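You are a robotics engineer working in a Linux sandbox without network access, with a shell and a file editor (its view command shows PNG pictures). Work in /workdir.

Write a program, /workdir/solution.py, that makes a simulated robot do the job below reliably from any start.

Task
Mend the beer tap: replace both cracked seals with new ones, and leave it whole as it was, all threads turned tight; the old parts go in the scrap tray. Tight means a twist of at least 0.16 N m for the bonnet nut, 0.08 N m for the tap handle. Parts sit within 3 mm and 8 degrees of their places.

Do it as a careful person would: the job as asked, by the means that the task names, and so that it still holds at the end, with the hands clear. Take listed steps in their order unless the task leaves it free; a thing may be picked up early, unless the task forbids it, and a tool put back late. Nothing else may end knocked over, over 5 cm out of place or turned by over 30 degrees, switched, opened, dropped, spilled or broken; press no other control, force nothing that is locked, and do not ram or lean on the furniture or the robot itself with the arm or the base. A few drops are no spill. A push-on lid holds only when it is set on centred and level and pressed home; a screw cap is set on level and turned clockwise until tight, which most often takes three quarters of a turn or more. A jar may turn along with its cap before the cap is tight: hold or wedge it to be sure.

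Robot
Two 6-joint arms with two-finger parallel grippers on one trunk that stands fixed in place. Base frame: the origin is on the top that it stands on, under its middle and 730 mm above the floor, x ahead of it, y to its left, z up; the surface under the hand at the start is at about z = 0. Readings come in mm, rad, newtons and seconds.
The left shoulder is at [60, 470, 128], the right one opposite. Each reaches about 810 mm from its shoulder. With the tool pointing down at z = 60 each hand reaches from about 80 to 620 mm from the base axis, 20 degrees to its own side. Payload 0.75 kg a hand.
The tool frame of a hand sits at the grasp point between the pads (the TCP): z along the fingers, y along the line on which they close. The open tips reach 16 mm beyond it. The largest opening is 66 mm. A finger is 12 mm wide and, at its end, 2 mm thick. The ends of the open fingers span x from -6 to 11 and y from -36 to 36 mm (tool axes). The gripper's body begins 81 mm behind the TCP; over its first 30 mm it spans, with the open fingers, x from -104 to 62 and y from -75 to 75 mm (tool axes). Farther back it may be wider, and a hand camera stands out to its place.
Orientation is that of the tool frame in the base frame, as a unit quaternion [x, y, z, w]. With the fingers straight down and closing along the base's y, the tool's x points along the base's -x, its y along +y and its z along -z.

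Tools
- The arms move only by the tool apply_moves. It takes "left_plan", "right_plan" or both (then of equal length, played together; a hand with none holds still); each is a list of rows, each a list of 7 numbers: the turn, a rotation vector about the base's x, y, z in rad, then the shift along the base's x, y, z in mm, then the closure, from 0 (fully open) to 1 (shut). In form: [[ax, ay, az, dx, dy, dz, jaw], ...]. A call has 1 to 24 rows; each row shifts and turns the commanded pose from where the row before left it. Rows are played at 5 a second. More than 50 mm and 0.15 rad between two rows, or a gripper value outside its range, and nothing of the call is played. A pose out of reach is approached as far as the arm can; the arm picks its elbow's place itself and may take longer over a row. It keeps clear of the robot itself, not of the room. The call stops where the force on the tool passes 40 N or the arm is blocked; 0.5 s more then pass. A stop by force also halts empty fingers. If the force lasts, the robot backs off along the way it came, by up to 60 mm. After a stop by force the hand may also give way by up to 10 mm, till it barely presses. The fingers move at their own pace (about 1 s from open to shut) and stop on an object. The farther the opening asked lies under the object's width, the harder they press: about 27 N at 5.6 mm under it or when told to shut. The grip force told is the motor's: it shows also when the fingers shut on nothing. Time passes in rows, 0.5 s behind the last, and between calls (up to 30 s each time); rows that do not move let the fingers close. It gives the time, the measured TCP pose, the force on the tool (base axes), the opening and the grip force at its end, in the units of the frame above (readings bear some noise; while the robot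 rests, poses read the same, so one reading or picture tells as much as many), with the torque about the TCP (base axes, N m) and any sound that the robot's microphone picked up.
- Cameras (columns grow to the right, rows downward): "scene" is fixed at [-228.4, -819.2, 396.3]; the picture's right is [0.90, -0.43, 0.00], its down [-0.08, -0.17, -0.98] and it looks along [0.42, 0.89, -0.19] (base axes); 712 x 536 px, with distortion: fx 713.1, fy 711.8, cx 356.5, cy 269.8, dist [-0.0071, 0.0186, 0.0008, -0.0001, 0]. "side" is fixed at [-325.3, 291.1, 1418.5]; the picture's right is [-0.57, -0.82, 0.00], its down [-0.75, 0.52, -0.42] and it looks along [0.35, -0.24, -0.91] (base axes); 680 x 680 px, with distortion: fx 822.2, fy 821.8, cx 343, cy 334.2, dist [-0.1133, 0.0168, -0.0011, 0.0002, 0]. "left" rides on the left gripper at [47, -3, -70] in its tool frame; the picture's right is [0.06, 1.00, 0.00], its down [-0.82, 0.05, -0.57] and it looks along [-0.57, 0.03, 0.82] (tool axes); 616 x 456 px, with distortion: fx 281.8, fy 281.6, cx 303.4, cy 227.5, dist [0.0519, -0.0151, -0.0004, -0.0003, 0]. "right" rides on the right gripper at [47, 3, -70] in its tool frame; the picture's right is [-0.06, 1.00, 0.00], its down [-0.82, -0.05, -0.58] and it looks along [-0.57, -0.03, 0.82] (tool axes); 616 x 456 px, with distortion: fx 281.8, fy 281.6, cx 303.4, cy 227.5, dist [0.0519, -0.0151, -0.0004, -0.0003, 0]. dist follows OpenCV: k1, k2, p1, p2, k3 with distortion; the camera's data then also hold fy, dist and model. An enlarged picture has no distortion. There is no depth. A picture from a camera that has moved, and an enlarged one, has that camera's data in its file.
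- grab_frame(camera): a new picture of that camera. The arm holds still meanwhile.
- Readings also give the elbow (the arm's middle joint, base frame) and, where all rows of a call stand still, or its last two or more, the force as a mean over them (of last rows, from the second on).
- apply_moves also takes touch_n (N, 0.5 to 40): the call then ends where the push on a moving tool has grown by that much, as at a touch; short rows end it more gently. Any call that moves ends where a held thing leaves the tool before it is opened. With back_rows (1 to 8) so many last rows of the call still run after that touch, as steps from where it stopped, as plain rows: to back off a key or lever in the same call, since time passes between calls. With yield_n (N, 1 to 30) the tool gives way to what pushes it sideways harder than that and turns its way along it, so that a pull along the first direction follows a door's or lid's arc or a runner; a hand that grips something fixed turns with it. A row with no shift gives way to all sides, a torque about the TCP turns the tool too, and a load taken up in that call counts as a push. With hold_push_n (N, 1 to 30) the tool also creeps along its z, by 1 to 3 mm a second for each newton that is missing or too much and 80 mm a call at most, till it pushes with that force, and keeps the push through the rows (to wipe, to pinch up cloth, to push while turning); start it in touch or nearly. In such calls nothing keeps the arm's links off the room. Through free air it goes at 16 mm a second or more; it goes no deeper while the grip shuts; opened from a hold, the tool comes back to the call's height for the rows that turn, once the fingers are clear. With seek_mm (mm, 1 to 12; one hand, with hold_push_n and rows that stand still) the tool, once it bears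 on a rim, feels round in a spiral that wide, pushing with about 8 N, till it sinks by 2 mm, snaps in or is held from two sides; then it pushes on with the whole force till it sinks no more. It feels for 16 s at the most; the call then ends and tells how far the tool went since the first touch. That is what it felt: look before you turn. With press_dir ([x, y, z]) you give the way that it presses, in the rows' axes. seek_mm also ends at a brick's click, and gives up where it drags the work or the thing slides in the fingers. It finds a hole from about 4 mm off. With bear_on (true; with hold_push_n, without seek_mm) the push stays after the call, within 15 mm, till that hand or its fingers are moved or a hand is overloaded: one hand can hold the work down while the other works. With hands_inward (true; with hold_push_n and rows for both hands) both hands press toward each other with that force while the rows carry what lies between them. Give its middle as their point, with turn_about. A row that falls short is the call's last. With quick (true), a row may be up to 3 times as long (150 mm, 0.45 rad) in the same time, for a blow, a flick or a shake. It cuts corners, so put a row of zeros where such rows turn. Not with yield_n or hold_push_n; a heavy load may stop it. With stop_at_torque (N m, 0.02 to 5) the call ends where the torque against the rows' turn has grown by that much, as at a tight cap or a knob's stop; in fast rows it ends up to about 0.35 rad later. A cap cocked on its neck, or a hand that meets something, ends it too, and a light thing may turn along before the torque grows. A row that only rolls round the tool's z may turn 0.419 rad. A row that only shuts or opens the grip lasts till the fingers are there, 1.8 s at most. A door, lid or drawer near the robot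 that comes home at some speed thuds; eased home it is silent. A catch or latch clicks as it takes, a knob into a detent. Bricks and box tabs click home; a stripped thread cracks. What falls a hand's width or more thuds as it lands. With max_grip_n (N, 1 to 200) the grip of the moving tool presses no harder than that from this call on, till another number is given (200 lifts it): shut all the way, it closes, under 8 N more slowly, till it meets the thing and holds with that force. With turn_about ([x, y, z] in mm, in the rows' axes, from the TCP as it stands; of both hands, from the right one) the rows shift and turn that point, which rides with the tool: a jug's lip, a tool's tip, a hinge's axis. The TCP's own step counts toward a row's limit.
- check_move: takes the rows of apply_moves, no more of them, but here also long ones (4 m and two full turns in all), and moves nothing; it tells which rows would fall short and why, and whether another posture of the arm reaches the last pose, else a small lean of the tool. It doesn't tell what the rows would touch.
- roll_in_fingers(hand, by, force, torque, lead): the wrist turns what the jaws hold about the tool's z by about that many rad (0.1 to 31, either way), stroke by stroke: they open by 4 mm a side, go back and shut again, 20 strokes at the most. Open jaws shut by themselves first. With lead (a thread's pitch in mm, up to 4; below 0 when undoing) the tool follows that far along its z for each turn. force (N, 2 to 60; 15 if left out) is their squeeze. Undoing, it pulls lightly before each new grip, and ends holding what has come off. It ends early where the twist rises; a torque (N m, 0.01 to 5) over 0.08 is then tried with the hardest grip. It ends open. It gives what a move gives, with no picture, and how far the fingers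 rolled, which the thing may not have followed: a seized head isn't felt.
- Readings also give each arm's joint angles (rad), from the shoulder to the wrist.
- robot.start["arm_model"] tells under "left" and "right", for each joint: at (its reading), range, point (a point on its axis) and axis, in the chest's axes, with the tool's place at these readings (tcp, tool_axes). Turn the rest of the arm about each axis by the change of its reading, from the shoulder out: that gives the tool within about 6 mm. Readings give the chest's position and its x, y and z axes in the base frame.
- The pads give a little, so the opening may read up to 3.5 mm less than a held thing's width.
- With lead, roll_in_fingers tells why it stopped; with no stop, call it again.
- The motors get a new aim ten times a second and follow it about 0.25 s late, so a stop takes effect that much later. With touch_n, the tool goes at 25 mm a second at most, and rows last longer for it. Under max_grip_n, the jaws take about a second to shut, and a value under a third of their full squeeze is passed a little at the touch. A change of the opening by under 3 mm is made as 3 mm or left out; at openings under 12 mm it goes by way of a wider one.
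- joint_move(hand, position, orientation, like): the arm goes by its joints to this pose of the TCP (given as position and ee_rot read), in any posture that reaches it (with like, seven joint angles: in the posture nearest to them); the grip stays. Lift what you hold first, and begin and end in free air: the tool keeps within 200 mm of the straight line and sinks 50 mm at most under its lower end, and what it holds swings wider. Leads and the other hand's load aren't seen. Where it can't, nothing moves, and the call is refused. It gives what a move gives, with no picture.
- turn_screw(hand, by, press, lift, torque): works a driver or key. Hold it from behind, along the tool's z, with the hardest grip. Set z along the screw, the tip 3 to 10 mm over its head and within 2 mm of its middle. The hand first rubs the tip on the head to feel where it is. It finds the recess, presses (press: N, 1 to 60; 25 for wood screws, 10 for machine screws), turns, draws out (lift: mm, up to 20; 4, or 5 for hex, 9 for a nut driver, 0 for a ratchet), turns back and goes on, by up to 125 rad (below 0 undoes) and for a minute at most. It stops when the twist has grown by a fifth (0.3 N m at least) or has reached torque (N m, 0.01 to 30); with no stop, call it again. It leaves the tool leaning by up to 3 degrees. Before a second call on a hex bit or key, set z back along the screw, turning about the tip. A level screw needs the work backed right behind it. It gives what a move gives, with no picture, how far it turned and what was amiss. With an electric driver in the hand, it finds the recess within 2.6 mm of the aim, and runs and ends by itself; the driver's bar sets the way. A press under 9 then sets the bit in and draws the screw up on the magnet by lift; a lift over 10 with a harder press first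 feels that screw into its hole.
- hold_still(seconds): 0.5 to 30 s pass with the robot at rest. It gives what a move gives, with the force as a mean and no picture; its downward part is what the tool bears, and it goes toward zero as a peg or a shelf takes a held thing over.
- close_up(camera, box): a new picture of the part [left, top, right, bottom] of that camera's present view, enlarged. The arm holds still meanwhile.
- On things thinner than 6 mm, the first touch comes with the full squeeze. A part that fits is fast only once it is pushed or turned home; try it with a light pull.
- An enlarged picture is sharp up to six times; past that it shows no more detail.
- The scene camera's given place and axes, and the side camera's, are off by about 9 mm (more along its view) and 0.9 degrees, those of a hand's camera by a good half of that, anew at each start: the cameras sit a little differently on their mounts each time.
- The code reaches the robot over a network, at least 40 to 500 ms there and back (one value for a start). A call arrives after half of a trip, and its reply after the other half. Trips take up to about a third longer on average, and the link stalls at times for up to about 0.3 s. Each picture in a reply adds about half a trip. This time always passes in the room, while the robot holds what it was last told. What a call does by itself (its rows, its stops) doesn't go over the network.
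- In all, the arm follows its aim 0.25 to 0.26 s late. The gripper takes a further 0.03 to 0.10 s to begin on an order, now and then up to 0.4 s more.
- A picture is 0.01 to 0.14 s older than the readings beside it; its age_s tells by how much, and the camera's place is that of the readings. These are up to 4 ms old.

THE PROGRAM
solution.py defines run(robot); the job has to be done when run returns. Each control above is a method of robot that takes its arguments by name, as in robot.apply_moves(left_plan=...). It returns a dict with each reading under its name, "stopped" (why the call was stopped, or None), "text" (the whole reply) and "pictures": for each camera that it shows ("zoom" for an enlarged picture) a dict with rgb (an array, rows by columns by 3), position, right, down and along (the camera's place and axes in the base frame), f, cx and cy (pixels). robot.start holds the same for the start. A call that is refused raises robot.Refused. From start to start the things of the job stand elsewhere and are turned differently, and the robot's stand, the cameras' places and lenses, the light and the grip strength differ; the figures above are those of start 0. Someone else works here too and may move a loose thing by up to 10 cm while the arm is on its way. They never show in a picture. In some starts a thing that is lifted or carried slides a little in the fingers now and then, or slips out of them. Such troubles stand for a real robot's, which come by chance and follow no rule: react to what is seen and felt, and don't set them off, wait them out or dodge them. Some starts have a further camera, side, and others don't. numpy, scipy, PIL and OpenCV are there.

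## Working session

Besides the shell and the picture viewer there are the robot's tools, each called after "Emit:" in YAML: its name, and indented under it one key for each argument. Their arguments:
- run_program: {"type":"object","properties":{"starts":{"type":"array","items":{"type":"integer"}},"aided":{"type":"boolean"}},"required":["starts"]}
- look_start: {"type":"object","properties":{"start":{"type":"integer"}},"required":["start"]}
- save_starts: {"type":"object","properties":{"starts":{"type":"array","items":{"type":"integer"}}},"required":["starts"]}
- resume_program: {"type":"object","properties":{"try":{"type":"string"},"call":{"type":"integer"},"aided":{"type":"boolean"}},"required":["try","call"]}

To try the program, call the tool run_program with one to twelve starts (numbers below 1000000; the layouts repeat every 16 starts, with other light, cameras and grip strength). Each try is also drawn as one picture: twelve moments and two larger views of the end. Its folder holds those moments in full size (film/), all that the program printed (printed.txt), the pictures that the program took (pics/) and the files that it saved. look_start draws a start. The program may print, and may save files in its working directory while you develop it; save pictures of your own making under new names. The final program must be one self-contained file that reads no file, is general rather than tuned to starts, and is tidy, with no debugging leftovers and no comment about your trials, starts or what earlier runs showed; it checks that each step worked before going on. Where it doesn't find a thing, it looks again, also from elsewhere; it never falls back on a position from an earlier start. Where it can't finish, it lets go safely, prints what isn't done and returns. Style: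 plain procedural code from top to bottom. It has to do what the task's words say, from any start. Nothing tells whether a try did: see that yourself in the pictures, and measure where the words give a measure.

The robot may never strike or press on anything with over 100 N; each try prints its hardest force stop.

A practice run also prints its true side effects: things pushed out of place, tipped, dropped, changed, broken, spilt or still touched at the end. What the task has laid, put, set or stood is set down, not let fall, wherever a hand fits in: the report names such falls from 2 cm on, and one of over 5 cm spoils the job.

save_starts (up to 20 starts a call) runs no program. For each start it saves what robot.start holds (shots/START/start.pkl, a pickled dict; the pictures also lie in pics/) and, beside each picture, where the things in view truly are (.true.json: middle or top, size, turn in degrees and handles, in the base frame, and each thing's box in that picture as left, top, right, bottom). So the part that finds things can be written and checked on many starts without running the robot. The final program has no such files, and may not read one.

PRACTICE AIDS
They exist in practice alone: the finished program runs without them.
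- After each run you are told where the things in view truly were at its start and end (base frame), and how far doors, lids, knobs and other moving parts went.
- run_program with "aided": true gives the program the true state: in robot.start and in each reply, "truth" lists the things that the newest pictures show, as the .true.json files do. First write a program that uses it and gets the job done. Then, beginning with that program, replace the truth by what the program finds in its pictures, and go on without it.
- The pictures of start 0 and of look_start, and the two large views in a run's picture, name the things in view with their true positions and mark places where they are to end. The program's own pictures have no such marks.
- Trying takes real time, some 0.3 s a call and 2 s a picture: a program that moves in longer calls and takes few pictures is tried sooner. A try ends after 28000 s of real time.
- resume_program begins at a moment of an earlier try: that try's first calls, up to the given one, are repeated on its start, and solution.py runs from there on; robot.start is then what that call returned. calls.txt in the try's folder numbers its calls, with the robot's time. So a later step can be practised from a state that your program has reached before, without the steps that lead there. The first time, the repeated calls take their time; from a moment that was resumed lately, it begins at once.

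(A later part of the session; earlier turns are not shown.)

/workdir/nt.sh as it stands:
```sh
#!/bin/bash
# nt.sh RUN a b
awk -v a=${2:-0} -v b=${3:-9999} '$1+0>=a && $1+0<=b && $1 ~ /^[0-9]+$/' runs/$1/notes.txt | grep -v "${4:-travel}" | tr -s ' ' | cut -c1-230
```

```bash
cd /workdir && sed -n 201,400p src/e_see.py && cat src/f_plan.py
```

```text
    part = hand.held
    view = take_view(job, hand, outline_points(part), margin)
    if part is job.lever:
        cover(view, carry(true_pose(hand), corners(np.array([[-8, -3.3, -22], [6, 3.3, 0]]))), 0, 0)
    spin = frame(R=rot(np.arctan2(-hand.grip[0, 1], hand.grip[1, 1]) * Z))
    T, share = fit_held(job, view, part, part.pose @ spin)
    if share > 0.55:
        part.pose = T @ inv(spin)
        hand.grip = inv(part.pose) @ true_pose(hand)
    note("   in hand", round(share, 2), view.n, inv(hand.grip)[:3, 3], np.degrees(turn_between(-Z, inv(hand.grip)[:3, 2])))  # DEV
    return share > 0.55


def surface_at(job, point):
    """The height of what a loose part would rest on here: the table, the tap's plate, the block or the tray's floor."""
    heights = [top for thing, top in ((job.tap, 8), (job.block, 15), (job.tray, 4))
               if box_distance(thing.blocks[0], carry(inv(thing.pose), [*point[:2], 0.1]) * [1, 1, 0]) <= 0 and is_placed(thing)]
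    return max(heights, default=0)


def middle_of(part):
    return carry(part.pose, part.bounds[0].mean(0))


def lowest_point(part, pose):
    """The point of a turned part that lies lowest; of a level one, the middle of its underside."""
    axis = pose[:3, 2]
    downhill = unit(axis * axis[2] - Z) * (abs(axis[2]) < 0.99)
    return min((pose[:3, 3] + z * axis + r * downhill for r, z, _, _ in part.lathes[0][0]), key=lambda point: point[2])


def rest(job, hand, part):
    """Put a loose part, just seen, on what bears it. What it seemed to be above or below is an error of the hand's readings."""
    axis = part.pose[:3, 2]
    if abs(axis[2]) > 0.99:
        part.pose = frame(part.pose[:3, 3], rot(turn_between(axis, Z * np.sign(axis[2]))) @ part.pose[:3, :3])
    lowest = lowest_point(part, part.pose)
    rise = np.clip(min(surface_at(job, lowest) - lowest[2], -lowest[2], key=abs), -8, 8)
    part.pose, hand.shift = raised(part.pose, rise), hand.shift + rise * Z


def resting_poses(job, part, view, uv):
    """The ways in which a part may lie with its middle at a pixel of a view."""
    for tilt in part.tilts:
        for yaw in np.radians(np.arange(0, 360, 30)) if 0 < tilt < np.pi else [0]:
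            T = frame(R=rot(yaw * Z) @ rot(tilt * Y)) @ frame(-part.bounds[0].mean(0))
            lowest = lowest_point(part, T)
            height = surface_at(job, on_plane(view, uv, -lowest[2]) + lowest) - lowest[2]
            yield frame(on_plane(view, uv, height)) @ T


def sight_loose(job, hand, part):
    """Find a loose part near where it is thought to be, however it lies. Tells whether it is there."""
    view = take_view(job, hand, middle_of(part) + 1.4 * (outline_points(part) - middle_of(part)), 50)
    T, share = fit_part(job, view, part, part.pose, play_of(0.1, 4))
    shares = [share]  # DEV
    if share < 0.8:
        spots = [spot for spot in spots_of(job, [view], part) if norm(spot - middle_of(part)) < 60]
        starts = resting_poses(job, part, view, pixels(view, min(spots, key=lambda spot: norm(spot - middle_of(part))))) if spots else []
        fits = [fit_part(job, view, part, start, play_of(0.2, 4)) for start in starts]
        shares += [f[1] for f in fits]  # DEV
        T, share = max([(T, share)] + fits, key=lambda fit: fit[1] - 0.03 * tilt_of(fit[0]))
    fit_part(job, view, part, T, play_of(0.01, 0.2)); keep(view, "loose %.2f" % share, part, T)  # DEV
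    note("   loose", part.name, round(share, 2), T[:3, 3], round(np.degrees(tilt_of(T))), "".join(str(min(int(10 * s), 9)) for s in shares))  # DEV
    if share < 0.5:
        return False
    part.pose = T
    rest(job, hand, part)
    return True


# ---------------------------------------------------------------- the table from above
CELL = 2.5
TABLE = np.stack(np.meshgrid(np.arange(-120, 560, CELL), np.arange(-480, 480, CELL), [0], indexing="ij"), -1)[:, :, 0]


def from_above(view, height):
    """A view's channels on a level plane, their change along x and y, and where that plane is seen."""
    points = TABLE + height * Z
    uv = pixels(view, points)
    seen = in_view(view, uv, 1) & (carry(inv(view.pose), points)[..., 2] > 30)
    flat = cv2.GaussianBlur(sample(view.channels, uv), (0, 0), 0.8)
    return flat, 4 * np.array(np.gradient(flat, axis=(0, 1))), cv2.erode(seen.astype(np.uint8), np.ones((5, 5))) > 0


def find_outline(views, edges, yaws):
    """The place and turn on the table at which a level outline of straight edges fits the views best, and how well."""
    maps = [from_above(view, edges[0, 2]) for view in views]
    slope = sum(change * seen[..., None] for _, change, seen in maps) / np.maximum(sum(seen for _, _, seen in maps), 1)[..., None]
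    size = int(norm(edges[:, :2]).max() / CELL) + 2
    best = (frame(), -1.0)
    for yaw in yaws:
        turned, score = carry_edges(on_table(0, 0, yaw), edges), 0
        for out in np.unique(turned[:, 6:], axis=0):
            kernel = np.zeros((2 * size + 1,) * 2, np.float32)
            cells = np.round(turned[np.all(turned[:, 6:] == out, 1), :2] / CELL).astype(int) + size
            np.add.at(kernel, tuple(cells.T), 1 / len(edges))
            evidence = np.clip(response(out[0] * slope[0] + out[1] * slope[1], out[3]) / 0.25, -0.3, 1)
            score = score + cv2.filter2D(evidence.astype(np.float32), -1, kernel, borderType=cv2.BORDER_CONSTANT)
        if score.max() > best[1]:
            best = on_table(*TABLE.reshape(-1, 3)[score.argmax(), :2], yaw), score.max()
    return best


def find_tap(job, views):
    """Find the tap in views that were taken before anything was known, and correct their poses by it. Tells whether it was found."""
    sightings = []
    for view in views:
        plate, score = find_outline([view], rectangle(-60, 60, 60, 6, GREY, CELL), np.radians(np.arange(0, 90, 5)))
        if score > 0.35:
            fits = [fit_thing(view, assembly(plate @ on_table(0, 0, yaw) @ frame(-25 * X), job.fitted), [], [0.06] * 3 + [15] * 3, 25 * X, 10)
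                    for yaw in np.arange(4) * np.pi / 2]
            T, share, count = max(fits, key=lambda fit: fit[1] * fit[2])
            view.q = share, count, score, [round(f[1], 2) for f in fits]  # DEV
            if share > 0.75 and count > 100 and tilt_of(T) < 0.15:
                sightings.append((count, view, inv(T) @ view.pose))
    if not sightings:
        return False
    best = max(sightings, key=lambda sighting: sighting[0])
    sightings = [s for s in sightings if abs(heading(s[1].pose @ inv(s[2]) @ best[2] @ inv(best[1].pose))) < 0.3]
    marks = [[0, 0, 0], [40, 0, 0], [0, 40, 0]]
    seen = np.vstack([carry(camera @ inv(view.hand.mount), marks) for _, view, camera in sightings]) @ [1, 1j, 0]
    read = np.vstack([carry(view.read, marks) for _, view, _ in sightings]) @ [1, 1j, 0]
    yaw = np.angle(np.vdot(seen - seen.mean(), read - read.mean()))
    place = read.mean() - np.exp(1j * yaw) * seen.mean()
    job.tap = make_tap(on_table(place.real, place.imag, yaw))
    for _, view, camera in sorted(sightings, key=lambda sighting: sighting[0]):
        adopt(view, job.tap.pose @ camera)
    return True


def adopt(view, camera):
    """Take this as the true pose of the view's camera, and learn from it how its hand's readings err."""
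    tool = camera @ inv(view.hand.mount)
    view.pose, view.hand.shift, view.hand.twist = camera, tool[:3, 3] - view.read[:3, 3], tool[:3, :3] @ view.read[:3, :3].T


def find_tray(views):
    pose, score = find_outline(views, rectangle(-65, 65, 50, 24, RED, CELL), np.radians(np.arange(0, 180, 5)))
    return pose if score > 0.45 else None


def on_plane(view, uv, height):
    ray = view.pose[:3, :3] @ [*((uv - view.centre) / view.f), 1]
    return view.pose[:3, 3] + ray * (height - view.pose[2, 3]) / min(ray[2], -0.05)


def spots_of(job, views, part):
    """Places on the table where something of a part's colour shows that is no other known thing, the largest first."""
    known = [other for other in job.parts if other is not part and other.looks == part.looks]
    known += [job.leaflet] + [job.tap, job.block, job.tray, job.robot_body] * (part.looks == SHINY) + [job.robot_body] * (part.looks == DARK)
    spots = []
    for view in views:
        brightness, warmth, redness = cv2.split(view.channels)
        like = {RED: (redness > 0.55) & (redness > 0.7 * warmth), DARK: (brightness < 0.45) & (warmth < 0.15),
                SHINY: (brightness > 0.3) & (warmth < 0.3)}[part.looks] & (shaded(view, known).hidden == 0)
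        _, _, stats, centres = cv2.connectedComponentsWithStats(cv2.morphologyEx(like.astype(np.uint8), cv2.MORPH_CLOSE, np.ones((5, 5))))
        for area, uv in zip(stats[1:, cv2.CC_STAT_AREA], centres[1:]):
            point = on_plane(view, uv, 8)
            area = area * (carry(inv(view.pose), point)[2] / view.f) ** 2
            if 40 < area < 3000 and np.all((point > TABLE[0, 0])[:2] & (point < TABLE[-1, -1])[:2]):
                spots.append((area, point))
    places = []
    for _, point in sorted(spots, key=lambda spot: -spot[0]):
        if all(norm(point - place) > 23 for place in places):
            places.append(point)
    return places


def bare_table(views):
    """For each cell of the table, how far around it bare table has been seen."""
    bare = np.zeros(TABLE.shape[:2], bool)
    for view in views:
        flat, change, seen = from_above(view, 0)
        bare |= seen & (np.abs(flat[..., 1] - 0.5) < 0.25) & (flat[..., 0] > 0.45) & (norm(norm(change).T).T < 0.22)
    return CELL * cv2.distanceTransform(bare.astype(np.uint8), cv2.DIST_L2, 5)


def map_table(job, views):
    """Place the leaflet, the tray and the block, and note where the table is bare."""
    clear = [shaded(view, [job.tap] + job.parts) for view in views]
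    edge, score = find_outline(clear, line((0, -210, 2), (0, 210, 2), -X, GREY, 168), np.radians(np.arange(-45, 46, 1.5)))
    job.dbg = [score]  # DEV
    if score > 0.3:
        job.leaflet.pose = edge @ frame(R=rot(0.63 * Y))
    tray = find_tray([shaded(view, [job.leaflet]) for view in views])
    if tray is not None:
        job.tray.pose = tray
    clear = [shaded(view, [job.leaflet, job.tray, job.robot_body]) for view in clear]
    block, score = find_outline(clear, rectangle(-60, 60, 32.5, 15, ANY, CELL), np.radians(np.arange(0, 180, 5)))
    job.dbg += [score]  # DEV
    if score > 0.3:
        job.block.pose = block
    job.bare = bare_table(clear)


# ---------------------------------------------------------------- planning
SPINS = np.radians(np.arange(0, 360, 15))
UPRIGHT, LEANS, STEEP = (0,), np.radians([0, 8, -8, 16, -16, 24, -24, 32, -32]), np.radians([45, -45, 35, -35, 55, -55, 65, -65])
DRAW = 24  # how far a closing finger draws a ring


def clearance(job, hand, poses, gap, skip=(), load=np.zeros((0, 3))):
    """How near the gripper, at each of these poses and with the points load in it, comes to anything."""
    body = np.vstack([gripper_points(gap), load])
    points = np.array([carry(T, body) for T in poses])
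    nearest = 5 * points[..., 2].min(1)
    others = [make_gripper(true_pose(other)) for other in job.hands if other is not hand and other.held and other.parked]
    for thing in [job.tap, job.leaflet, job.tray, job.block, job.robot_body] + job.parts + others:
        if thing not in skip:
            local = carry(inv(thing.pose), points)
            nearest = np.min([nearest] + [box_distance(box, local).min(1) for box in thing.bounds], 0)
    return nearest


def grip_on(part, spin, lean):
    """The tool's pose in a part's frame, spun about the part's axis and leant about the line on which the fingers close."""
    return frame(part.hold * Z, rot(spin * Z) @ rot(lean * Y) @ np.diag([-1.0, 1, -1])) @ frame(-np.array(part.pad))


def opening_for(part):
    return part.width + 16


def pose_costs(job, hand, part, poses, rise, gap=None):
    """How unfit each tool pose is for working on a part from rise mm above: infinite if out of reach or blocked."""
    costs = np.full(len(poses), np.inf)
    fit = [i for i, T in enumerate(poses) if in_reach(hand, T) and in_reach(hand, raised(T, rise))]
    if fit:
        room = np.min([clearance(job, hand, [raised(poses[i], h) for i in fit], gap or opening_for(part), [part]) for h in (0, 15, rise)], 0)
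        for i, free in zip(fit, room):
            elbow = joints_for(hand, as_read(hand, raised(poses[i], rise + 2 * SLACK)))[2]
            lean, yaw = lean_and_yaw(hand, poses[i])
            if free > 2.5:
                failures = sum(norm(T[:3, 3] - poses[i][:3, 3]) < 10 and norm(rotvec(T[:3, :3].T @ poses[i][:3, :3])) < 0.2 for T in job.failed)
                costs[i] = 30 / min(free, 15) + 8 * max(0.7 - elbow, 0) + 7 * norm(lean) + 0.3 * abs(wrap(yaw)) + 4 * failures
    return costs


def rise_for(job, part, pose):
    """How far a part at this pose has to be lifted to come clear."""
    if norm(pose[:2, 3] - job.tap.pose[:2, 3]) > 10:
        return 45
    tops = [outline_points(thing)[:, 2].max() for thing in [job.tap] + job.fitted if thing is not part]
    return max(max(tops) - pose[2, 3] - part.bounds[0][0, 2] + 18, 35)


def is_screened(things, eye, point):
    ray = np.linspace(point, eye, 60)[5:] + 8 * np.array([X, -X, Y, -Y])[:, None]
    return any(is_inside(thing, ray).any() for thing in things)


def best_grip(job, hand, part, goals, leans):
    """The grip that keeps a part in sight and suits both where it lies and, spun as need be, one of its goals. Returns it with its cost.

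    The lever is best gripped in line with its blade, which has the least room that way: it can't swivel across the pads.
    """
    best, screens = (None, np.inf), [thing for thing in [job.tap] + job.parts if thing is not part and part not in job.fitted]
    for lean in leans:
        grips = [grip_on(part, spin, lean) for spin in SPINS]
        costs = pose_costs(job, hand, part, [part.pose @ grip for grip in grips], rise_for(job, part, part.pose))
        costs += 6 * np.abs(np.cos(SPINS)) * (part is job.lever)
        for i in np.flatnonzero(costs < best[1]):
            costs[i] += 25 * is_screened(screens, (raised(part.pose @ grips[i], 35) @ hand.mount)[:3, 3], middle_of(part) + 5 * Z)
        if goals and costs.min() < best[1]:
            costs += pose_costs(job, hand, part, [goal @ grip for goal in goals for grip in grips], rise_for(job, part, goals[0])).min()
        if costs.min() < best[1]:
            best = grips[costs.argmin()], costs.min()
    return best


def best_hook(job, hand, ring):
    """The tool's pose in a ring's frame in which an open finger in its bore can best draw it out to where there is room, and the cost."""
    level = frame(middle_of(ring) - 1.0 * Z)
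    ways = [(level @ grip_on(ring, spin, lean), side * Y) for spin, lean, side in product(SPINS, LEANS[:7], (-1, 1))]
    costs = sum(pose_costs(job, hand, ring, [T @ frame((WIDEST / 2 + 1 + drawn) * way) for T, way in ways], 45, WIDEST) / 2
                for drawn in (0, DRAW))
    T, way = ways[costs.argmin()]
    return inv(ring.pose) @ T @ frame((WIDEST / 2 + 1) * way), costs.min()


def best_goal(job, hand, goals):
    """The first goal at which the hand can well put the held part, or else the best, spun about its axis to suit the hand."""
    best = None, np.inf
    for goal in goals:
        spun = [goal @ frame(R=rot(spin * Z)) for spin in SPINS]
        costs = pose_costs(job, hand, hand.held, [T @ hand.grip for T in spun], rise_for(job, hand.held, goal))
        if costs.min() < best[1]:
            best = spun[costs.argmin()], costs.min()
        if best[1] < 5 + 7 * tilt_of(hand.grip @ frame(R=rot(np.pi * X))):
            break
    if best[0] is None:
        raise Trouble(f"there is no way to bring the {hand.held.name} to its place")
    return best[0]


def lookout(job, hand, point, screens, asides=(0, 45)):
    """A clear pose near a point from which a hand's camera sees it past all of the screens; or None."""
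    outward = np.cross(unit([*(point[:2] - hand.shoulder[:2]), 0]), Z)
    for lean, further, aside in sorted(product((0, 0.35, 0.7), (0, 50, 100, 150), asides), key=lambda way: np.dot(way, [200, 1, 1])):
        poses = [tool_pose(point, yaw, lean * outward) @ frame([-aside, 0, -60 - further]) for yaw in sorted(wrap(SPINS[::2]), key=abs)]
        poses = [T for T in poses if in_reach(hand, T, 0.5)]
        for T, room in zip(poses, clearance(job, hand, poses, WIDEST) if poses else ()):
            if room > 15 and not is_screened(screens, (T @ hand.mount)[:3, 3], point):
                return T
    return None


def free_spots(job, part, hands, near):
    """Poses on bare table at which each of these hands has room to work on a part: near a point, but not beside a cramped seal."""
    cells, bare = TABLE[::4, ::4].reshape(-1, 3), job.bare[::4, ::4].ravel()
    room = np.min([bare + 20, norm(cells - job.tap.pose[:3, 3]) - 50, cells[:, 0] - 55], 0)
    for thing in [job.tap, job.leaflet, job.tray, job.block] + [other for other in job.parts if other is not part]:
        distance = np.min([box_distance(box, carry(inv(thing.pose), cells + 10 * Z)) for box in thing.bounds], 0)
        room = np.minimum(room, distance - 12 * (thing in job.parts or thing is job.leaflet))
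    cramped = [seal for seal in job.new if seal is not part and seal not in job.fitted and norm(middle_of(seal) - job.tap.pose[:3, 3]) < 120]
    crowding = sum(np.maximum(160 - norm(cells - middle_of(seal)), 0) for seal in cramped)
    order = np.argsort(norm(cells[:, :2] - near[:2]) - 4 * np.minimum(room, 60) + 3 * crowding)
    for cell in cells[order[room[order] > 42]]:
        poses = [frame(cell) @ grip_on(part, spin, 0) for spin in SPINS[::2]]
        if all(pose_costs(job, hand, part, poses, 45).min() < 7 for hand in hands):
            yield frame(cell)


def tray_spots(job):
    return [job.tray.pose @ frame([x, y, 4]) for y in (0, 12, -12) for x in (24, -24, 0, 36, -36)
            if all(norm(carry(job.tray.pose, [x, y, 9]) - middle_of(part)) > 34 for part in job.parts)]


def routes(hand, here, target):
    """Ways from one pose to another, as the corners between them: ever higher, and ever wider around the mast, turning early or late."""
    for bulge in (None, 50 * X, 100 * X, 60 * hand.side * Y, 150 * X, 120 * hand.side * Y):
        for height in np.arange(min(here[2, 3], target[2, 3]), 370, 15):
            a, b = (raised(end, max(height - end[2, 3], 0)) for end in (here, target))
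            if bulge is None:
                yield [a, b]
            else:
                t = np.clip(a[1, 3] / (a[1, 3] - b[1, 3] + 1e-9), 0.2, 0.8) if bulge[0] else 0.5
                yield from ([a, frame(a[:3, 3] + t * (b[:3, 3] - a[:3, 3]) + bulge, end[:3, :3]), b] for end in (b, a))


def travel(job, hand, target):
    """Go up, across and down to a pose, no higher than it takes to stay clear. The other hand makes way first."""
    for other in job.hands:
        if other is not hand and not other.parked:
            park(job, other)
    here, best = true_pose(hand), None
    load = carry(inv(here), outline_points(hand.held)) if hand.held else np.zeros((0, 3))
    for route in routes(hand, here, target):
        poses = route[:1] + [T for a, b in zip(route, route[1:]) for T in poses_between(hand, a, b, 15)]
        places = np.array(poses)[:, :2, 3]
        enough = np.minimum(20, 2.5 + 0.3 * np.minimum(norm(places - places[0]), norm(places - places[-1])))
        spare = clearance(job, hand, [raised(T, -SLACK) for T in poses], hand.gap, [hand.held], load) - enough
        merit = min(spare.min(), 0) - 100 * np.mean([not in_reach(hand, T, 0.25) for T in poses])
        if best is None or merit > best[0] + 1:
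            best = merit, route
        if merit > -1:
            break
    route = best[1]
    note("   travel", hand.name, target[:3, 3], "via", np.array(route)[:, 2, 3], "merit", best[0])  # DEV
    hand.parked = False
    straight_up = raised(sent_pose(hand), route[0][2, 3] - here[2, 3])
    stopped = steer(job, hand, [straight_up, straight_up] + route[1:] + [route[-1], target])
    if stopped:
        raise Trouble(f"the {hand.name} arm was stopped on its way: {stopped}")


def park(job, hand):
    travel(job, hand, tool_pose([230, hand.side * 360, 200], 0))
    hand.parked = True
```

```bash
cd /workdir && sed -n 1,330p src/g_job.py
```

```text
# ---------------------------------------------------------------- looking for things
SWEEPS = (0, -1.3, 1.3)


def seat_of(job, part):
    return raised(job.tap.pose, part.seat)


def note_fitted(job, part, fitted):
    job.fitted = [other for other in job.fitted if other is not part] + [part] * fitted


def note_seated(job, part):
    part.pose = seat_of(job, part)
    note_fitted(job, part, True)


def is_seated(job, part):
    return part in job.fitted and norm(middle_of(part) - carry(seat_of(job, part), part.bounds[0].mean(0))) < 3 and tilt_of(part.pose) < 0.12


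def is_scrapped(job, part):
    return box_distance(job.tray.blocks[0], carry(inv(job.tray.pose), middle_of(part) * [1, 1, 0])) <= 0 and middle_of(part)[2] < 25


def look_at(job, hand, part):
    """Correct the hand's pose by the tap, then the part's. Tells whether the part is about where it is thought to be."""
    sight_tap(job, hand)
    if part not in job.fitted:
        return sight_loose(job, hand, part)
    return sight_part(job, hand, part, play_of(0.06, 2)) if part.askew is None else sight_askew(job, hand, part)


def inspect(job, part):
    """Go and look at a part with a free hand; at one on the tap, if need be, with both. Tells whether it is there."""
    point, fitted = carry(part.pose, part.hold * Z), part in job.fitted
    for hand in sorted(free_hands(job), key=lambda hand: norm(hand.shoulder - point)):
        pose = lookout(job, hand, point, [], [0]) if fitted else lookout(job, hand, point, [job.tap] + job.fitted)
        if pose is not None:
            open_jaws(job, hand, WIDEST)
            travel(job, hand, pose)
            seen = look_at(job, hand, part)
            if seen or not fitted:
                return seen
    return False


def sweep(job, yaw):
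    """Views of the whole table from high above it."""
    views = []
    for hand in job.hands:
        for x in (50, 140, 230, 320):
            travel(job, hand, tool_pose([x, hand.side * 170, 335], hand.side * yaw))
            if hand.mount is None:
                calibrate_camera(job, hand)
            views.append(take_view(job, hand))
    return views


def steady(job, views):
    """Correct the poses of views by the tap, where they show it."""
    for view in views:
        view.pose = frame(view.read[:3, 3] + view.hand.shift, view.hand.twist @ view.read[:3, :3]) @ view.hand.mount
        if not correct_by_tap(job, view, 1.5):
            correct_by_tap(job, view, 4)
    return views


def try_spots(job, part, views):
    """Inspect the places where views show something like a loose part. Tells whether it was found."""
    for spot in spots_of(job, views, part)[:4]:
        note("   spot", spot)  # DEV
        part.pose = frame(spot * [1, 1, 0])
        if inspect(job, part):
            return True
    part.pose = NOWHERE
    return False


def find(job, part):
    """Look for a part where it was last, on the tap or off it, and then all over the table."""
    note("FIND", part.name)  # DEV
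    last = middle_of(part)
    if is_placed(part):
        if norm(last[:2] - job.tap.pose[:2, 3]) < 25:
            note_seated(job, part)
            if inspect(job, part):
                return
        note_fitted(job, part, False)
        part.pose = frame([*last[:2], surface_at(job, last)])
        if inspect(job, part):
            return
    part.pose = NOWHERE
    for yaw in SWEEPS:
        views = steady(job, sweep(job, yaw))
        map_table(job, views)
        if try_spots(job, part, views):
            return
    raise Trouble(f"the {part.name} can't be found")


def find_tray_again(job, hand):
    """Look down on the tray; if it isn't there any more, look all over the table."""
    for yaw in (None, *SWEEPS):
        if yaw is not None:
            map_table(job, steady(job, sweep(job, yaw)))
        pose = lookout(job, hand, job.tray.pose[:3, 3] + 90 * Z, []) if is_placed(job.tray) else None
        if pose is not None:
            travel(job, hand, pose)
            view = take_view(job, hand)
            seen = find_tray([view])
            note("   tray", seen is not None and seen[:3, 3] - job.tray.pose[:3, 3]); keep(view, "tray", job.tray, seen)  # DEV
            if seen is not None:
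                job.tray.pose = seen
                return
    raise Trouble("the scrap tray can't be found")


def survey(job, _):
    """Find the tap, what stands around it, and both new seals."""
    for yaw in SWEEPS:
        views = sweep(job, yaw)
        if find_tap(job, views):
            break
    else:
        raise Trouble("the tap can't be found")
    for part in job.fitted:
        part.pose = seat_of(job, part)
    map_table(job, steady(job, views))
    for seal in job.new:
        if not try_spots(job, seal, views):
            find(job, seal)
    note("SURVEY", job.tap.pose[:3, 3], np.degrees(heading(job.tap.pose)), [s.pose[:2, 3].round() for s in job.new])  # DEV


# ---------------------------------------------------------------- taking and placing
def approach(job, hand, part, gap, plan):
    """Bring the open fingers just over a part, by sight. plan() gives the tool's pose in the part's frame, and its cost. Returns where that is."""
    open_jaws(job, hand, max(gap, 50))
    for _ in range(4):
        grip, cost = plan()
        if np.isinf(cost):
            raise Trouble(f"the {hand.name} hand can't get at the {part.name}")
        rise = max(outline_points(part)[:, 2].max() + 30 - (part.pose @ grip)[2, 3], 35)
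        note("   grip", cost, np.degrees(np.r_[lean_and_yaw(hand, part.pose @ grip)]))  # DEV
        job.last_grip = part.pose @ grip
        travel(job, hand, raised(part.pose @ grip, rise))
        before = part.pose
        if not look_at(job, hand, part):
            raise Trouble(f"the {part.name} isn't where it was")
        if norm(part.pose[:3, 3] - before[:3, 3]) < 6 and norm(part.pose[:3, 2] - before[:3, 2]) < 0.12:
            part.pose = frame(part.pose[:3, 3], rot(turn_between(before[:3, 2], part.pose[:3, 2])) @ before[:3, :3])
            break
    else:
        raise Trouble(f"the {part.name} can't be made out")
    open_jaws(job, hand, gap)
    steer(job, hand, [raised(part.pose @ grip, rise)], 15)
    settle(job, hand, raised(part.pose @ grip, 10), part.pad[2], 2)
    if part in job.fitted:
        sight_tap(job, hand)
    sight_part(job, hand, part, play_of(0.02, 1.5))
    return part.pose @ grip


def take(job, hand, part, goals, leans):
    """Grip a part so that it can be brought to one of the goals."""
    note("TAKE", hand.name, part.name)  # DEV
    pose = approach(job, hand, part, opening_for(part), lambda: best_grip(job, hand, part, goals, leans))
    settle(job, hand, pose, part.pad[2])
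    if part in job.old + job.new:
        pinch(job, hand, part, pose)
    else:
        shut_jaws(job, hand)
    note("   gap", hand.gap)  # DEV
    if not part.width - 6.5 < hand.gap < part.width + 2:
        raise Trouble(f"the fingers missed the {part.name}")
    clasp(hand, part)


def hook_out(job, ring):
    """Get a ring out of a place that is too narrow to grip it in: dip one fingertip in its bore, and draw it along by closing the hand."""
    hand = min(free_hands(job), key=lambda hand: best_hook(job, hand, ring)[1])
    note("HOOK", hand.name)  # DEV
    start = approach(job, hand, ring, WIDEST, lambda: best_hook(job, hand, ring))
    lower(job, hand, start, ring.pad[2], 10, 0, np.inf)
    open_jaws(job, hand, 12)
    ring.pose = frame(DRAW * unit((start[:3, 3] - middle_of(ring)) @ start[:3, 1] * start[:3, 1])) @ ring.pose
    open_jaws(job, hand, 17)
    steer(job, hand, [raised(start, 50)], 10)
    open_jaws(job, hand, WIDEST)
    if not look_at(job, hand, ring):
        raise Trouble(f"the {ring.name} hasn't followed the finger")


def check_held(job, hand):
    """Make sure that the held part is still in the fingers. Tells whether it was seen there, not just felt."""
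    part = hand.held
    if hand.gap > part.width - 7:
        if sight_held(job, hand, 30) or sight_held(job, hand, 80):
            return True
        if squeeze_felt(job, hand) > 0.8:
            return False
    hand.held = None
    raise Trouble(f"the {part.name} isn't in the fingers")


def lift(job, hand):
    """Lift the held part clear of where it sat."""
    part = hand.held
    height = hand.read[2, 3]
    if steer(job, hand, [raised(true_pose(hand), rise_for(job, part, part.pose) + SLACK)], 10) and hand.read[2, 3] < height + 15:
        raise Trouble(f"the {part.name} doesn't come free")
    note_fitted(job, part, False)
    check_held(job, hand)


def let_go(job, hand, part):
    open_jaws(job, hand, part.width + 12)
    here = true_pose(hand)
    steer(job, hand, [raised(here, max(outline_points(part)[:, 2].max() + 30 - here[2, 3], 25) + SLACK)], 15)


def bring_over(job, hand, goal, higher=0):
    """Carry the held part over its goal, and look at it and at the tap. Tells whether both were seen."""
    for _ in range(3):
        above = raised(goal, rise_for(job, hand.held, goal) + higher) @ hand.grip
        travel(job, hand, above)
        settle(job, hand, above, within=2.5)
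        grip, seen = hand.grip, check_held(job, hand)
        if np.isinf(pose_costs(job, hand, hand.held, [goal @ hand.grip], 20, hand.held.width + 12)[0]):
            raise Trouble(f"the {hand.held.name} sits badly in the fingers")
        if norm(rotvec(grip[:3, :3].T @ hand.grip[:3, :3])) < 0.08:
            return sight_tap(job, hand) and seen
    return False


def foot_in(hand):
    """How far along the tool's z the lowest end of the held part lies."""
    return carry(inv(hand.grip), hand.held.bounds[0][0, 2] * Z)[2]


def lower(job, hand, target, tip, height, force, slack):
    """Line the tool up at a height over a pose, and lower it till it bears with force or, without one, is there.

    Where it catches more than slack above that pose, it is moved round in a small circle or two. Tells whether it got down.
    """
    settle(job, hand, raised(target, height), tip, 0.5 if height > 8 else 1.5)
    free, catches = hand.push, []
    while height > -18:
        above, load = true_pose(hand)[2, 3] - target[2, 3], hand.push - free
        note("   down", height, carry(true_pose(hand), tip * Z) - carry(target, tip * Z), load)  # DEV
        if above < slack and (load > (force or 4) or not force and above < 0.7):
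            return True
        if above < slack or load < 3:
            height -= 3 if above > 5 else 1.5
            steer(job, hand, [raised(target, height)], 4)
            continue
        catches.append(above)
        radius = 1 + sum(abs(catch - above) < 2 for catch in catches)
        if radius > 3:
            break
        steer(job, hand, [frame([radius * np.cos(a), radius * np.sin(a), height]) @ target for a in np.arange(14) * 0.5] + [raised(target, height)])
    return False


def line_up(job, hand, goal):
    if not any(bring_over(job, hand, goal, higher) for higher in (0, 12, 25)):
        raise Trouble(f"the {hand.held.name} can't be lined up with the tap")


def insert(job, hand, goal, height, force):
    """Bring the held part down on the tap from a height over its goal. If it catches, it is lifted and tried a little to one side."""
    for aside in ((0, 0), (0.7, 0), (-0.7, 0), (0, 1), (0, -1), (1.4, 0), (-1.4, 0)):
        if lower(job, hand, frame(job.tap.pose[:3, :2] @ aside) @ goal @ hand.grip, foot_in(hand), height, force, 4.5):
            return
        lift(job, hand)
        line_up(job, hand, goal)
    raise Trouble(f"the {hand.held.name} doesn't go down into its place")


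def set_down(job, hand, goals):
    """Stand the held part on the table or in the tray. A seal, or a part gripped very low, is let go just above it."""
    part = hand.held
    tips = carry(hand.grip, np.vstack([finger_points(opening_for(part), side) for side in (-1, 1)]))
    drop = max(4 - tips[:, 2].min(), 3 * (part in job.old + job.new))
    goal = best_goal(job, hand, (raised(goal, drop) for goal in goals))
    note("SET DOWN", hand.name, hand.held.name, goal[:3, 3], drop)  # DEV
    bring_over(job, hand, goal)
    lower(job, hand, goal @ hand.grip, foot_in(hand), 8, 0 if drop else 4, np.inf)
    part.pose = frame([*part.pose[:2, 3], goal[2, 3] - drop], goal[:3, :3])
    let_go(job, hand, part)
    if not look_at(job, hand, part):
        raise Trouble(f"the {part.name} isn't where it was put")


def put_aside(job, hand):
    set_down(job, hand, islice(free_spots(job, hand.held, [hand], job.tap.pose[:3, 3] + hand.side * 60 * Y), 60))


def free_hands(job):
    return [hand for hand in job.hands if not hand.held]


def best_hand(job, hands, part, goals, leans):
    """Which of these hands can best bring a part to one of its goals, and at what cost."""
    return min(((hand, best_grip(job, hand, part, goals, leans)[1] + 0.3 * hand.side) for hand in hands), key=lambda choice: choice[1])


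def make_ready(job, hands, part, goals, leans):
    """See to it that one of these hands can bring a part to one of its goals. Returns that hand.

    If need be, the part is first hooked out of a narrow place, stood up, or moved to where both hands reach it.
    """
    for attempt in range(5):
        hand, cost = best_hand(job, hands, part, goals, leans)
        note("   ready?", hand.name, cost)  # DEV
        if cost < 22 + 10 * attempt or part in job.fitted and cost < np.inf:
            return hand
        spots = list(islice(free_spots(job, part, hands[-1:] + free_hands(job), (job.tap.pose[:3, 3] + part.pose[:3, 3]) / 2), 8))
        ways = LEANS if tilt_of(part.pose) < 0.9 else STEEP
        helper, cost = best_hand(job, free_hands(job), part, spots[:1], ways)
        if cost > 22 + 10 * attempt and part in job.old + job.new and part not in job.fitted and tilt_of(part.pose) < 0.9:
            hook_out(job, part)
        else:
            take(job, helper, part, spots[:1], ways)
            lift(job, helper)
            set_down(job, helper, spots)
    raise Trouble(f"there is no way to get at the {part.name}")
```

```bash
cd /workdir && sed -n 331,640p src/g_job.py
```

```text
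def fetch(job, hands, part, goals, leans):
    """Pick a part up with the hand that can best bring it to one of its goals. Returns that hand."""
    hand = make_ready(job, hands, part, goals, leans)
    take(job, hand, part, goals, leans)
    lift(job, hand)
    return hand


# ---------------------------------------------------------------- threads
STROKE, STROKE_RISE = 5.6, 1.2


def roll(job, hand, angle, step=0.4, **options):
    """Turn the tool about its own axis, clockwise from above if angle is positive."""
    n = int(abs(angle) / step) + 1
    return play(job, hand, [hand.aim @ frame(R=rot(angle * (i + 1) / n * Z)) for i in range(n)], **options)


def roll_to(job, hand, wrist, **options):
    return roll(job, hand, wrist - joints_for(hand, hand.aim)[5], **options)


def regrip(job, hand, part, wrist, height):
    """Let go of a part that stands about this high on its thread, roll the wrist back and grip it again."""
    open_jaws(job, hand, part.width + 10)
    part.pose = raised(seat_of(job, part), np.clip(height, 0, part.thread))
    roll_to(job, hand, wrist)
    sunk = part.pose[2, 3] + part.hold - true_pose(hand)[2, 3]
    if abs(sunk) > 2:
        play(job, hand, [raised(hand.aim, 15), raised(hand.aim, 15), raised(hand.aim, 0.7 * sunk)])
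    note("   regrip", sunk, part.pose[2, 3] + part.hold - true_pose(hand)[2, 3], true_pose(hand)[:2, 3] - part.pose[:2, 3])  # DEV
    shut_jaws(job, hand)
    clasp(hand, part)


def comes_off(job, hand):
    """Pull at the held part. If its thread holds, the hand goes back."""
    aim, height = hand.aim, hand.read[2, 3]
    for pull in (8, 10, 12, 15, 18, 21, 25):
        stopped = play(job, hand, [raised(aim, pull)] * 3)
        note("   pull", pull, hand.read[2, 3] - height, hand.push, hand.gap)  # DEV
        if hand.read[2, 3] - height > 7:
            return True
        if stopped or hand.push < -15:
            break
    play(job, hand, [aim] * 2)
    return False


def turn_tight(job, hand, part):
    """One clockwise stroke. Tells whether the part came to the end of its thread and has borne well over the twist asked."""
    if not roll_to(job, hand, STROKE / 2 - 0.2, step=0.3, stop_at_torque=part.tight):
        return False
    twists = []
    for _ in range(6):
        roll(job, hand, 0.06)
        twists.append(hand.moment)
    note("   twists", np.array(twists) * 100)  # DEV
    return np.median(twists[-3:]) > part.tight + 0.15


def ease_back(job, hand):
    """Tightening the handle has sprung the lever past the end of its play: turn both back to the middle of it."""
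    start, back = hand.read, 0.045 + 0.42 * np.clip(hand.moment, 0.2, 0.55)
    for _ in range(14):
        roll(job, hand, -0.04)
        note("   ease", back, rotvec(hand.read[:3, :3] @ start[:3, :3].T)[2], hand.moment)  # DEV
        if rotvec(hand.read[:3, :3] @ start[:3, :3].T)[2] > back:
            break


# ---------------------------------------------------------------- the steps
def unscrew(job, part):
    if part not in job.fitted:
        return
    hand, _ = best_hand(job, job.hands, part, [], UPRIGHT)
    take(job, hand, part, [], UPRIGHT)
    for stroke in range(12):
        if comes_off(job, hand):
            break
        regrip(job, hand, part, STROKE / 2, stroke * STROKE_RISE)
        roll_to(job, hand, -STROKE / 2, **({"stop_at_torque": 0.45} if stroke else {}))
    else:
        raise Trouble(f"the {part.name} doesn't come off")
    roll_to(job, hand, joints_for(hand, hand.aim)[0])
    lift(job, hand)
    put_aside(job, hand)


def scrap(job, seal):
    hand = job.hands[1]
    if is_scrapped(job, seal):
        return
    find_tray_again(job, hand)
    fetch(job, [hand], seal, tray_spots(job)[:5], LEANS)
    set_down(job, hand, tray_spots(job))
    if not is_scrapped(job, seal):
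        raise Trouble(f"the {seal.name} isn't in the tray")


def lay_ready(job, seal):
    """The left hand is to hold the lever, so the right one has to reach the seal that goes under it."""
    left, right = job.hands
    other, seat = job.new[1], [seat_of(job, seal)]
    costs = [best_grip(job, right, spare, seat, LEANS)[1] for spare in job.new]
    note("   right costs", costs)  # DEV
    if min(costs) > 22:
        costs = [100 + best_grip(job, left, spare, [], LEANS)[1] for spare in job.new]
    if costs[1] < costs[0]:
        seal.pose, other.pose = other.pose, seal.pose
    make_ready(job, [right], seal, seat, LEANS)


def draw_lever(job, lever):
    left = job.hands[0]
    if lever in job.fitted:
        take(job, left, lever, [], LEANS)
        lift(job, left)
    park(job, left)


def leave_in_seat(job, hand, part):
    """Let go of a part on the tap and look at it."""
    note_seated(job, part)
    let_go(job, hand, part)
    if not look_at(job, hand, part):
        raise Trouble(f"the {part.name} isn't on the tap")


def put_seal_on(job, seal, height):
    hand = fetch(job, free_hands(job), seal, [seat_of(job, seal)], LEANS)
    goal = best_goal(job, hand, [seat_of(job, seal)])
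    line_up(job, hand, goal)
    insert(job, hand, goal, height, 0)
    leave_in_seat(job, hand, seal)


def centre_seal(job, hand, seal):
    """Close the fingers lightly round the neck's axis, crosswise to how they stand, so that a perched seal drops round the spigot."""
    poses = [seat_of(job, seal) @ grip_on(seal, spin, 0) for spin in SPINS]
    crosswise = np.array([abs(T[:3, 1] @ true_pose(hand)[:3, 1]) for T in poses])
    pose = poses[np.argmin(pose_costs(job, hand, seal, poses, 0) + 20 * crosswise)]
    note("CENTRE", np.degrees(lean_and_yaw(hand, pose)[1]))  # DEV
    open_jaws(job, hand, opening_for(seal))
    travel(job, hand, raised(pose, 20))
    settle(job, hand, raised(pose, 10), seal.pad[2], 2)
    sight_tap(job, hand)
    settle(job, hand, pose, seal.pad[2], 0.8)
    open_jaws(job, hand, seal.width - 1)
    leave_in_seat(job, hand, seal)


def fit_lower_seal(job, seal):
    if seal not in job.fitted:
        put_seal_on(job, seal, 9)
    for _ in range(4):
        centre_seal(job, free_hands(job)[-1], seal)
        if is_seated(job, seal):
            return
    raise Trouble(f"the {seal.name} doesn't drop into its seat")


def fit_upper_seal(job, seal):
    if not is_seated(job, seal):
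        put_seal_on(job, seal, 44)
    if not is_seated(job, seal):
        raise Trouble(f"the {seal.name} isn't in its seat")


def fit_lever(job, lever):
    goal, seal = seat_of(job, lever), job.new[0]
    if not is_seated(job, lever):
        hand = next((hand for hand in job.hands if hand.held is lever), None) or fetch(job, job.hands, lever, [goal], LEANS)
        line_up(job, hand, goal)
        if not sight_askew(job, hand, seal):
            find(job, seal)
            fit_lower_seal(job, seal)
            line_up(job, hand, goal)
        note_seated(job, seal)
        insert(job, hand, goal, 31, 3)
        leave_in_seat(job, hand, lever)
    if not is_seated(job, lever):
        raise Trouble("the lever isn't in its seat")


def screw_on(job, part):
    goal = raised(seat_of(job, part), part.thread)
    if part in job.fitted:
        hand, _ = best_hand(job, job.hands, part, [], UPRIGHT)
        take(job, hand, part, [], UPRIGHT)
        regrip(job, hand, part, -STROKE / 2, part.thread)
    else:
        hand = fetch(job, job.hands, part, [goal], UPRIGHT)
        goal = goal @ frame(R=rot((joints_for(hand, as_read(hand, goal @ hand.grip))[5] + STROKE / 2) * Z))
        line_up(job, hand, goal)
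        insert(job, hand, goal, 34 if part is job.nut else 11, 5)
    for stroke in range(10):
        if turn_tight(job, hand, part):
            break
        if stroke == 0 and comes_off(job, hand):
            raise Trouble(f"the {part.name} doesn't catch its thread")
        note_fitted(job, part, True)
        regrip(job, hand, part, -STROKE / 2, part.thread - (stroke + 1) * STROKE_RISE)
    else:
        raise Trouble(f"the {part.name} doesn't get tight")
    if part is job.handle:
        ease_back(job, hand)
    leave_in_seat(job, hand, part)
    if not is_seated(job, part):
        raise Trouble(f"the {part.name} isn't in its seat")


# ---------------------------------------------------------------- the job
def begin(robot):
    job = SimpleNamespace(robot=robot, hands=[make_hand(robot, "left", 1), make_hand(robot, "right", -1)], robot_body=make_robot(),
                          tap=make_tap(NOWHERE), leaflet=make_leaflet(), tray=make_tray(), block=make_block(),
                          handle=make_handle(), nut=make_nut(), lever=make_lever(), last_grip=NOWHERE, failed=[])
    job.old = [make_seal("lower cracked seal", DARK, NECK_TOP, 5.5), make_seal("upper cracked seal", DARK, NECK_TOP + 20, 5)]
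    job.new = [make_seal("lower new seal", RED, NECK_TOP, 4.5), make_seal("upper new seal", RED, NECK_TOP + 20, 4.5)]
    job.fitted = [job.handle, job.nut, job.lever] + job.old
    job.parts = job.fitted + job.new
    take_readings(job, robot.start)
    for hand in job.hands:
        swing_to(job, hand, tool_pose([200, hand.side * 380, 340], 0))
        hand.parked = True
    return job


def steps_of(job):
    return [("find the tap and the new seals", survey, None),
            ("unscrew the tap handle", unscrew, job.handle),
            ("unscrew the bonnet nut", unscrew, job.nut),
            ("scrap the upper cracked seal", scrap, job.old[1]),
            ("lay a new seal ready", lay_ready, job.new[0]),
            ("draw the lever out", draw_lever, job.lever),
            ("scrap the lower cracked seal", scrap, job.old[0]),
            ("fit the lower new seal", fit_lower_seal, job.new[0]),
            ("put the lever back", fit_lever, job.lever),
            ("fit the upper new seal", fit_upper_seal, job.new[1]),
            ("screw the bonnet nut tight", screw_on, job.nut),
            ("screw the tap handle tight", screw_on, job.handle)]


def back_off(job, hand):
    """Open a hand where it stands, and raise it."""
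    open_jaws(job, hand, hand.gap + 12)
    steer(job, hand, [raised(true_pose(hand), np.clip(300 - hand.read[2, 3], 0, 50))], 15)


def recover(job, part):
    """After a mishap, get the hands clear, and find out where the part in work is."""
    for hand in job.hands:
        if hand.held in job.fitted or not hand.held and not hand.parked:
            back_off(job, hand)
        elif part and hand.held is part:
            lift(job, hand)
            if part is not job.lever:
                put_aside(job, hand)
            return
    if part:
        find(job, part)


def persist(job, step, part):
    """Do a step, and after a mishap do it again, if possible with another grip."""
    for attempt in range(6):
        try:
            if attempt:
                recover(job, part)
            return step(job, part)
        except (Trouble, job.robot.Refused) as trouble:
            note("TROUBLE", trouble)  # DEV
            print(f"Mishap: {trouble}.")
            job.failed.append(job.last_grip)
            last = trouble
    raise last


def give_up(job):
    """Put down what the hands carry, and take them away."""
    for hand in job.hands:
        try:
            if hand.held and hand.held not in job.fitted:
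                lift(job, hand)
                put_aside(job, hand)
        except (Trouble, job.robot.Refused) as trouble:
            print(f"Mishap: {trouble}.")
        back_off(job, hand)


def run(robot):
    job = begin(robot)
    to_do = steps_of(job)
    try:
        while to_do:
            persist(job, *to_do[0][1:])
            to_do.pop(0)
        for hand in job.hands:
            park(job, hand)
        print("The tap is mended.")
    except (Trouble, job.robot.Refused) as trouble:
        print(f"Stopped: {trouble}. Not done: {', '.join(name for name, _, _ in to_do) or 'take the hands away'}.")
        give_up(job)
```

```bash
cd /workdir && ./nt.sh 068_start51 425 485 'zzz' ; cat lg.py | head -50; cat harness.py
```

```text
425 down -8.00 [-0.2 0.4 -1.2] 3.70
429 tap left 0.86 369 [0.1 -0.6 -0.1] [0.3 0.0 -0.1]
431 part lever 0.80 [-0.3 0.6 -1.5] [-0.1 0.1 0.0]
431 TRUTH [(w seal,176,0,93,128,0),( lever,175,0,110,-88,0),(w seal,81,6,5,-64,0),(et nut,185,-122,20,-140,0),(handle,117,181,35,-24,0)]
431 == 9 fit the upper new seal
431 ready? left inf
431 HOOK left
432 grip 8.88 [-0.0 -8.0 0.0 0.0]
432 travel left [89.9 53.6 58.5] via [193.5 193.5] merit 0.00
435 tap left 0.93 190 [-2.1 2.9 1.8] [-0.3 1.1 -0.3]
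437 loose upper new seal 0.86 [83.7 19.3 1.7] 3 8
441 settled 1 [0.2 -0.7 -2.1] lag [-0.3 0.7 -0.7] [-0.8 0.4 0.1] elbow 1.53 [1.4 0.4 0.2]
443 part upper new seal 0.64 [0.6 -0.1 0.2] [-0.1 0.5 0.0]
444 settled 0 [-0.5 0.0 -0.7] lag [-0.5 0.6 -1.1] [-0.4 0.5 0.2] elbow 1.52 [0.7 0.2 0.2]
444 down 10 [0.5 -0.0 10.7] 0.00
445 down 7 [-0.5 1.1 4.9] -3.30
446 down 5.50 [-0.7 0.8 4.8] -2.20
447 down 4.00 [-0.6 0.4 4.2] -1.20
448 down 2.50 [-0.9 1.2 2.8] -1.10
449 down 1.00 [-0.7 1.2 2.6] -0.30
450 down -0.50 [-0.8 1.4 -0.6] -0.20
456 tap left 0.91 162 [-0.1 0.7 1.8] [-0.0 -0.2 -0.1]
458 loose upper new seal 0.60 [98.3 0.2 13.6] 95 00000343440000060000000000
458 ready? left inf
458 TAKE left upper new seal
459 TROUBLE the left hand can't get at the upper new seal
461 FIND upper new seal
462 travel left [103.3 1.7 114.5] via [134.2 134.2 134.2] merit 0.00
465 tap left 0.90 378 [0.8 -1.5 -0.1] [0.6 -0.4 0.5]
467 loose upper new seal 0.00 [103.3 1.7 -0.0] 0 0
467 travel left [50.0 170.0 335.0] via [133.4 173.7 335.0] merit 0.00
470 travel left [140.0 170.0 335.0] via [331.5 335.0] merit 0.00
473 travel left [230.0 170.0 335.0] via [337.3 335.0] merit 0.00
476 travel left [320.0 170.0 335.0] via [338.6 335.0] merit 0.00
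479 travel left [230.0 360.0 200.0] via [338.5 200.0] merit 0.00
480 travel right [50.0 -170.0 335.0] via [191.9 335.0] merit 0.00
483 travel right [140.0 -170.0 335.0] via [330.6 335.0] merit 0.00
import sys,pickle,numpy as np,re
d=sys.argv[1]; a,b=int(sys.argv[2]),int(sys.argv[3]); pat=sys.argv[4:] 
L=pickle.load(open(f'runs/{d}/log.pkl','rb')); base=int(open(f'runs/{d}/notes.txt').read().split()[0])
if ' == 0 ' in open(f'runs/{d}/notes.txt').readline(): base=0
for i,(n,k,r) in enumerate(L):
    c=base+i
    if not a<=c<=b: continue
    h='left' if 'left_plan' in k or k.get('camera')=='left' or k.get('hand')=='left' else 'right'
    s=f'{c} {n[:5]} {h[0]}'
    if n=='apply_moves':
        P=np.array(k[h+'_plan']); s+=' %d d%s j%.2f'%(len(P),P[:,3:6].sum(0).round(1),P[-1,6])+''.join(f' {x}={v}' for x,v in k.items() if 'plan' not in x)
    if h+'_position' in r: s+=f" p{r[h+'_position']} F{r[h+'_wrist_force']} M{r[h+'_moment'][2]} g{r[h+'_finger_gap']}/{r[h+'_finger_force']} q{r[h+'_joint angles'][6]:.2f} {r['stopped'] or ''} {r.get('sound') or ''}"
    if pat: s+=' '+str([(t['name'],t.get('centre'),t.get('yaw'),t.get('tilt')) for t in r.get('truth') or [] if any(p in t['name'] for p in pat)])
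    print(s.replace(', ',','))
import sys,pickle,traceback,json,os
import dev,devlog,tap
from devlog import note
def run(robot,first=0,last=99,resume=None,extra=None):
    robot=dev.Rec(robot); robot.base=0; devlog.ROBOT[0]=robot; devlog.ON[0]=True
    tap.print=lambda *a: None
    try:
        if resume and '*' in resume:
            import glob,re
            def far(f):
                j=pickle.load(open(f,'rb'))[0]
                return sum(tap.norm(h.read[:3,3]-robot.start[h.name+'_position']) for h in j.hands)
            f=min(glob.glob(f'/workdir/runs/{resume}/job*.pkl'),key=far); resume=f.split('/')[-2]; n=last-first; first=int(re.findall(r'job(\d+)',f)[0]); last=first+n
            print('resumed',resume,first,round(far(f),1))
        if resume:
            job,robot.base=pickle.load(open(f'/workdir/runs/{resume}/job{first}.pkl','rb')); job.robot=robot; refresh(job)
        else: job=tap.begin(robot)
        steps=tap.steps_of(job)
        for i,(name,step,part) in list(enumerate(steps))[first:last]:
            note('==',i,name); tap.persist(job,step,part); truth(robot)
            job.robot=None; pickle.dump((job,devlog.ncalls()),open(f'job{i+1}.pkl','wb')); job.robot=robot
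        if extra: extra(job)
        elif last>len(steps):
            for h in job.hands: tap.park(job,h)
        print('done',devlog.ncalls())
    except Exception as e:
        note(traceback.format_exc()); print(devlog.ncalls(),[l for l in devlog.LINES if ' == ' in l[:9]][-1:],repr(e), '' if isinstance(e,tap.Trouble) else traceback.format_exc()[-600:])
    finally:
        print(' | '.join(l.replace('TROUBLE the','') for l in devlog.LINES if 'TROUBLE' in l[:14])[:400])
        robot.save(); devlog.flush()
def truth(robot):
    for n,k,r in robot.log[::-1]:
        if r.get('truth') and n=='close_up':
            note('   TRUTH',str([(t['name'][-6:],*map(int,t['centre']),int(t['yaw']),t.get('tilt')) for t in r['truth'] if 'centre' in t and any(x in t['name'] for x in('handle','lever','nut','seal'))]).replace(', ',',').replace("'",'')); return

def refresh(job):
    class R:
        start={'pictures':{h:{'f':1,'cx':1,'cy':1,'rgb':tap.np.zeros((1,1,3))} for h in('left','right')}}
    tr,sw=tap.take_readings,tap.swing_to; tap.take_readings=tap.swing_to=lambda *a:None
    new=tap.begin(R); tap.take_readings,tap.swing_to=tr,sw
    things=lambda j:[j.tap,j.tray,j.block,j.leaflet,j.robot_body]+j.parts
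    for a,b in zip(things(job),things(new)):
        vars(a).update({**vars(b),'pose':tap.NOWHERE if a.pose[2,3]<-1000 else a.pose})
    for k,v in vars(new).items(): vars(job).setdefault(k,v)
    for a,b in zip(job.hands,new.hands):
        for k,v in vars(b).items(): vars(a).setdefault(k,v)
```

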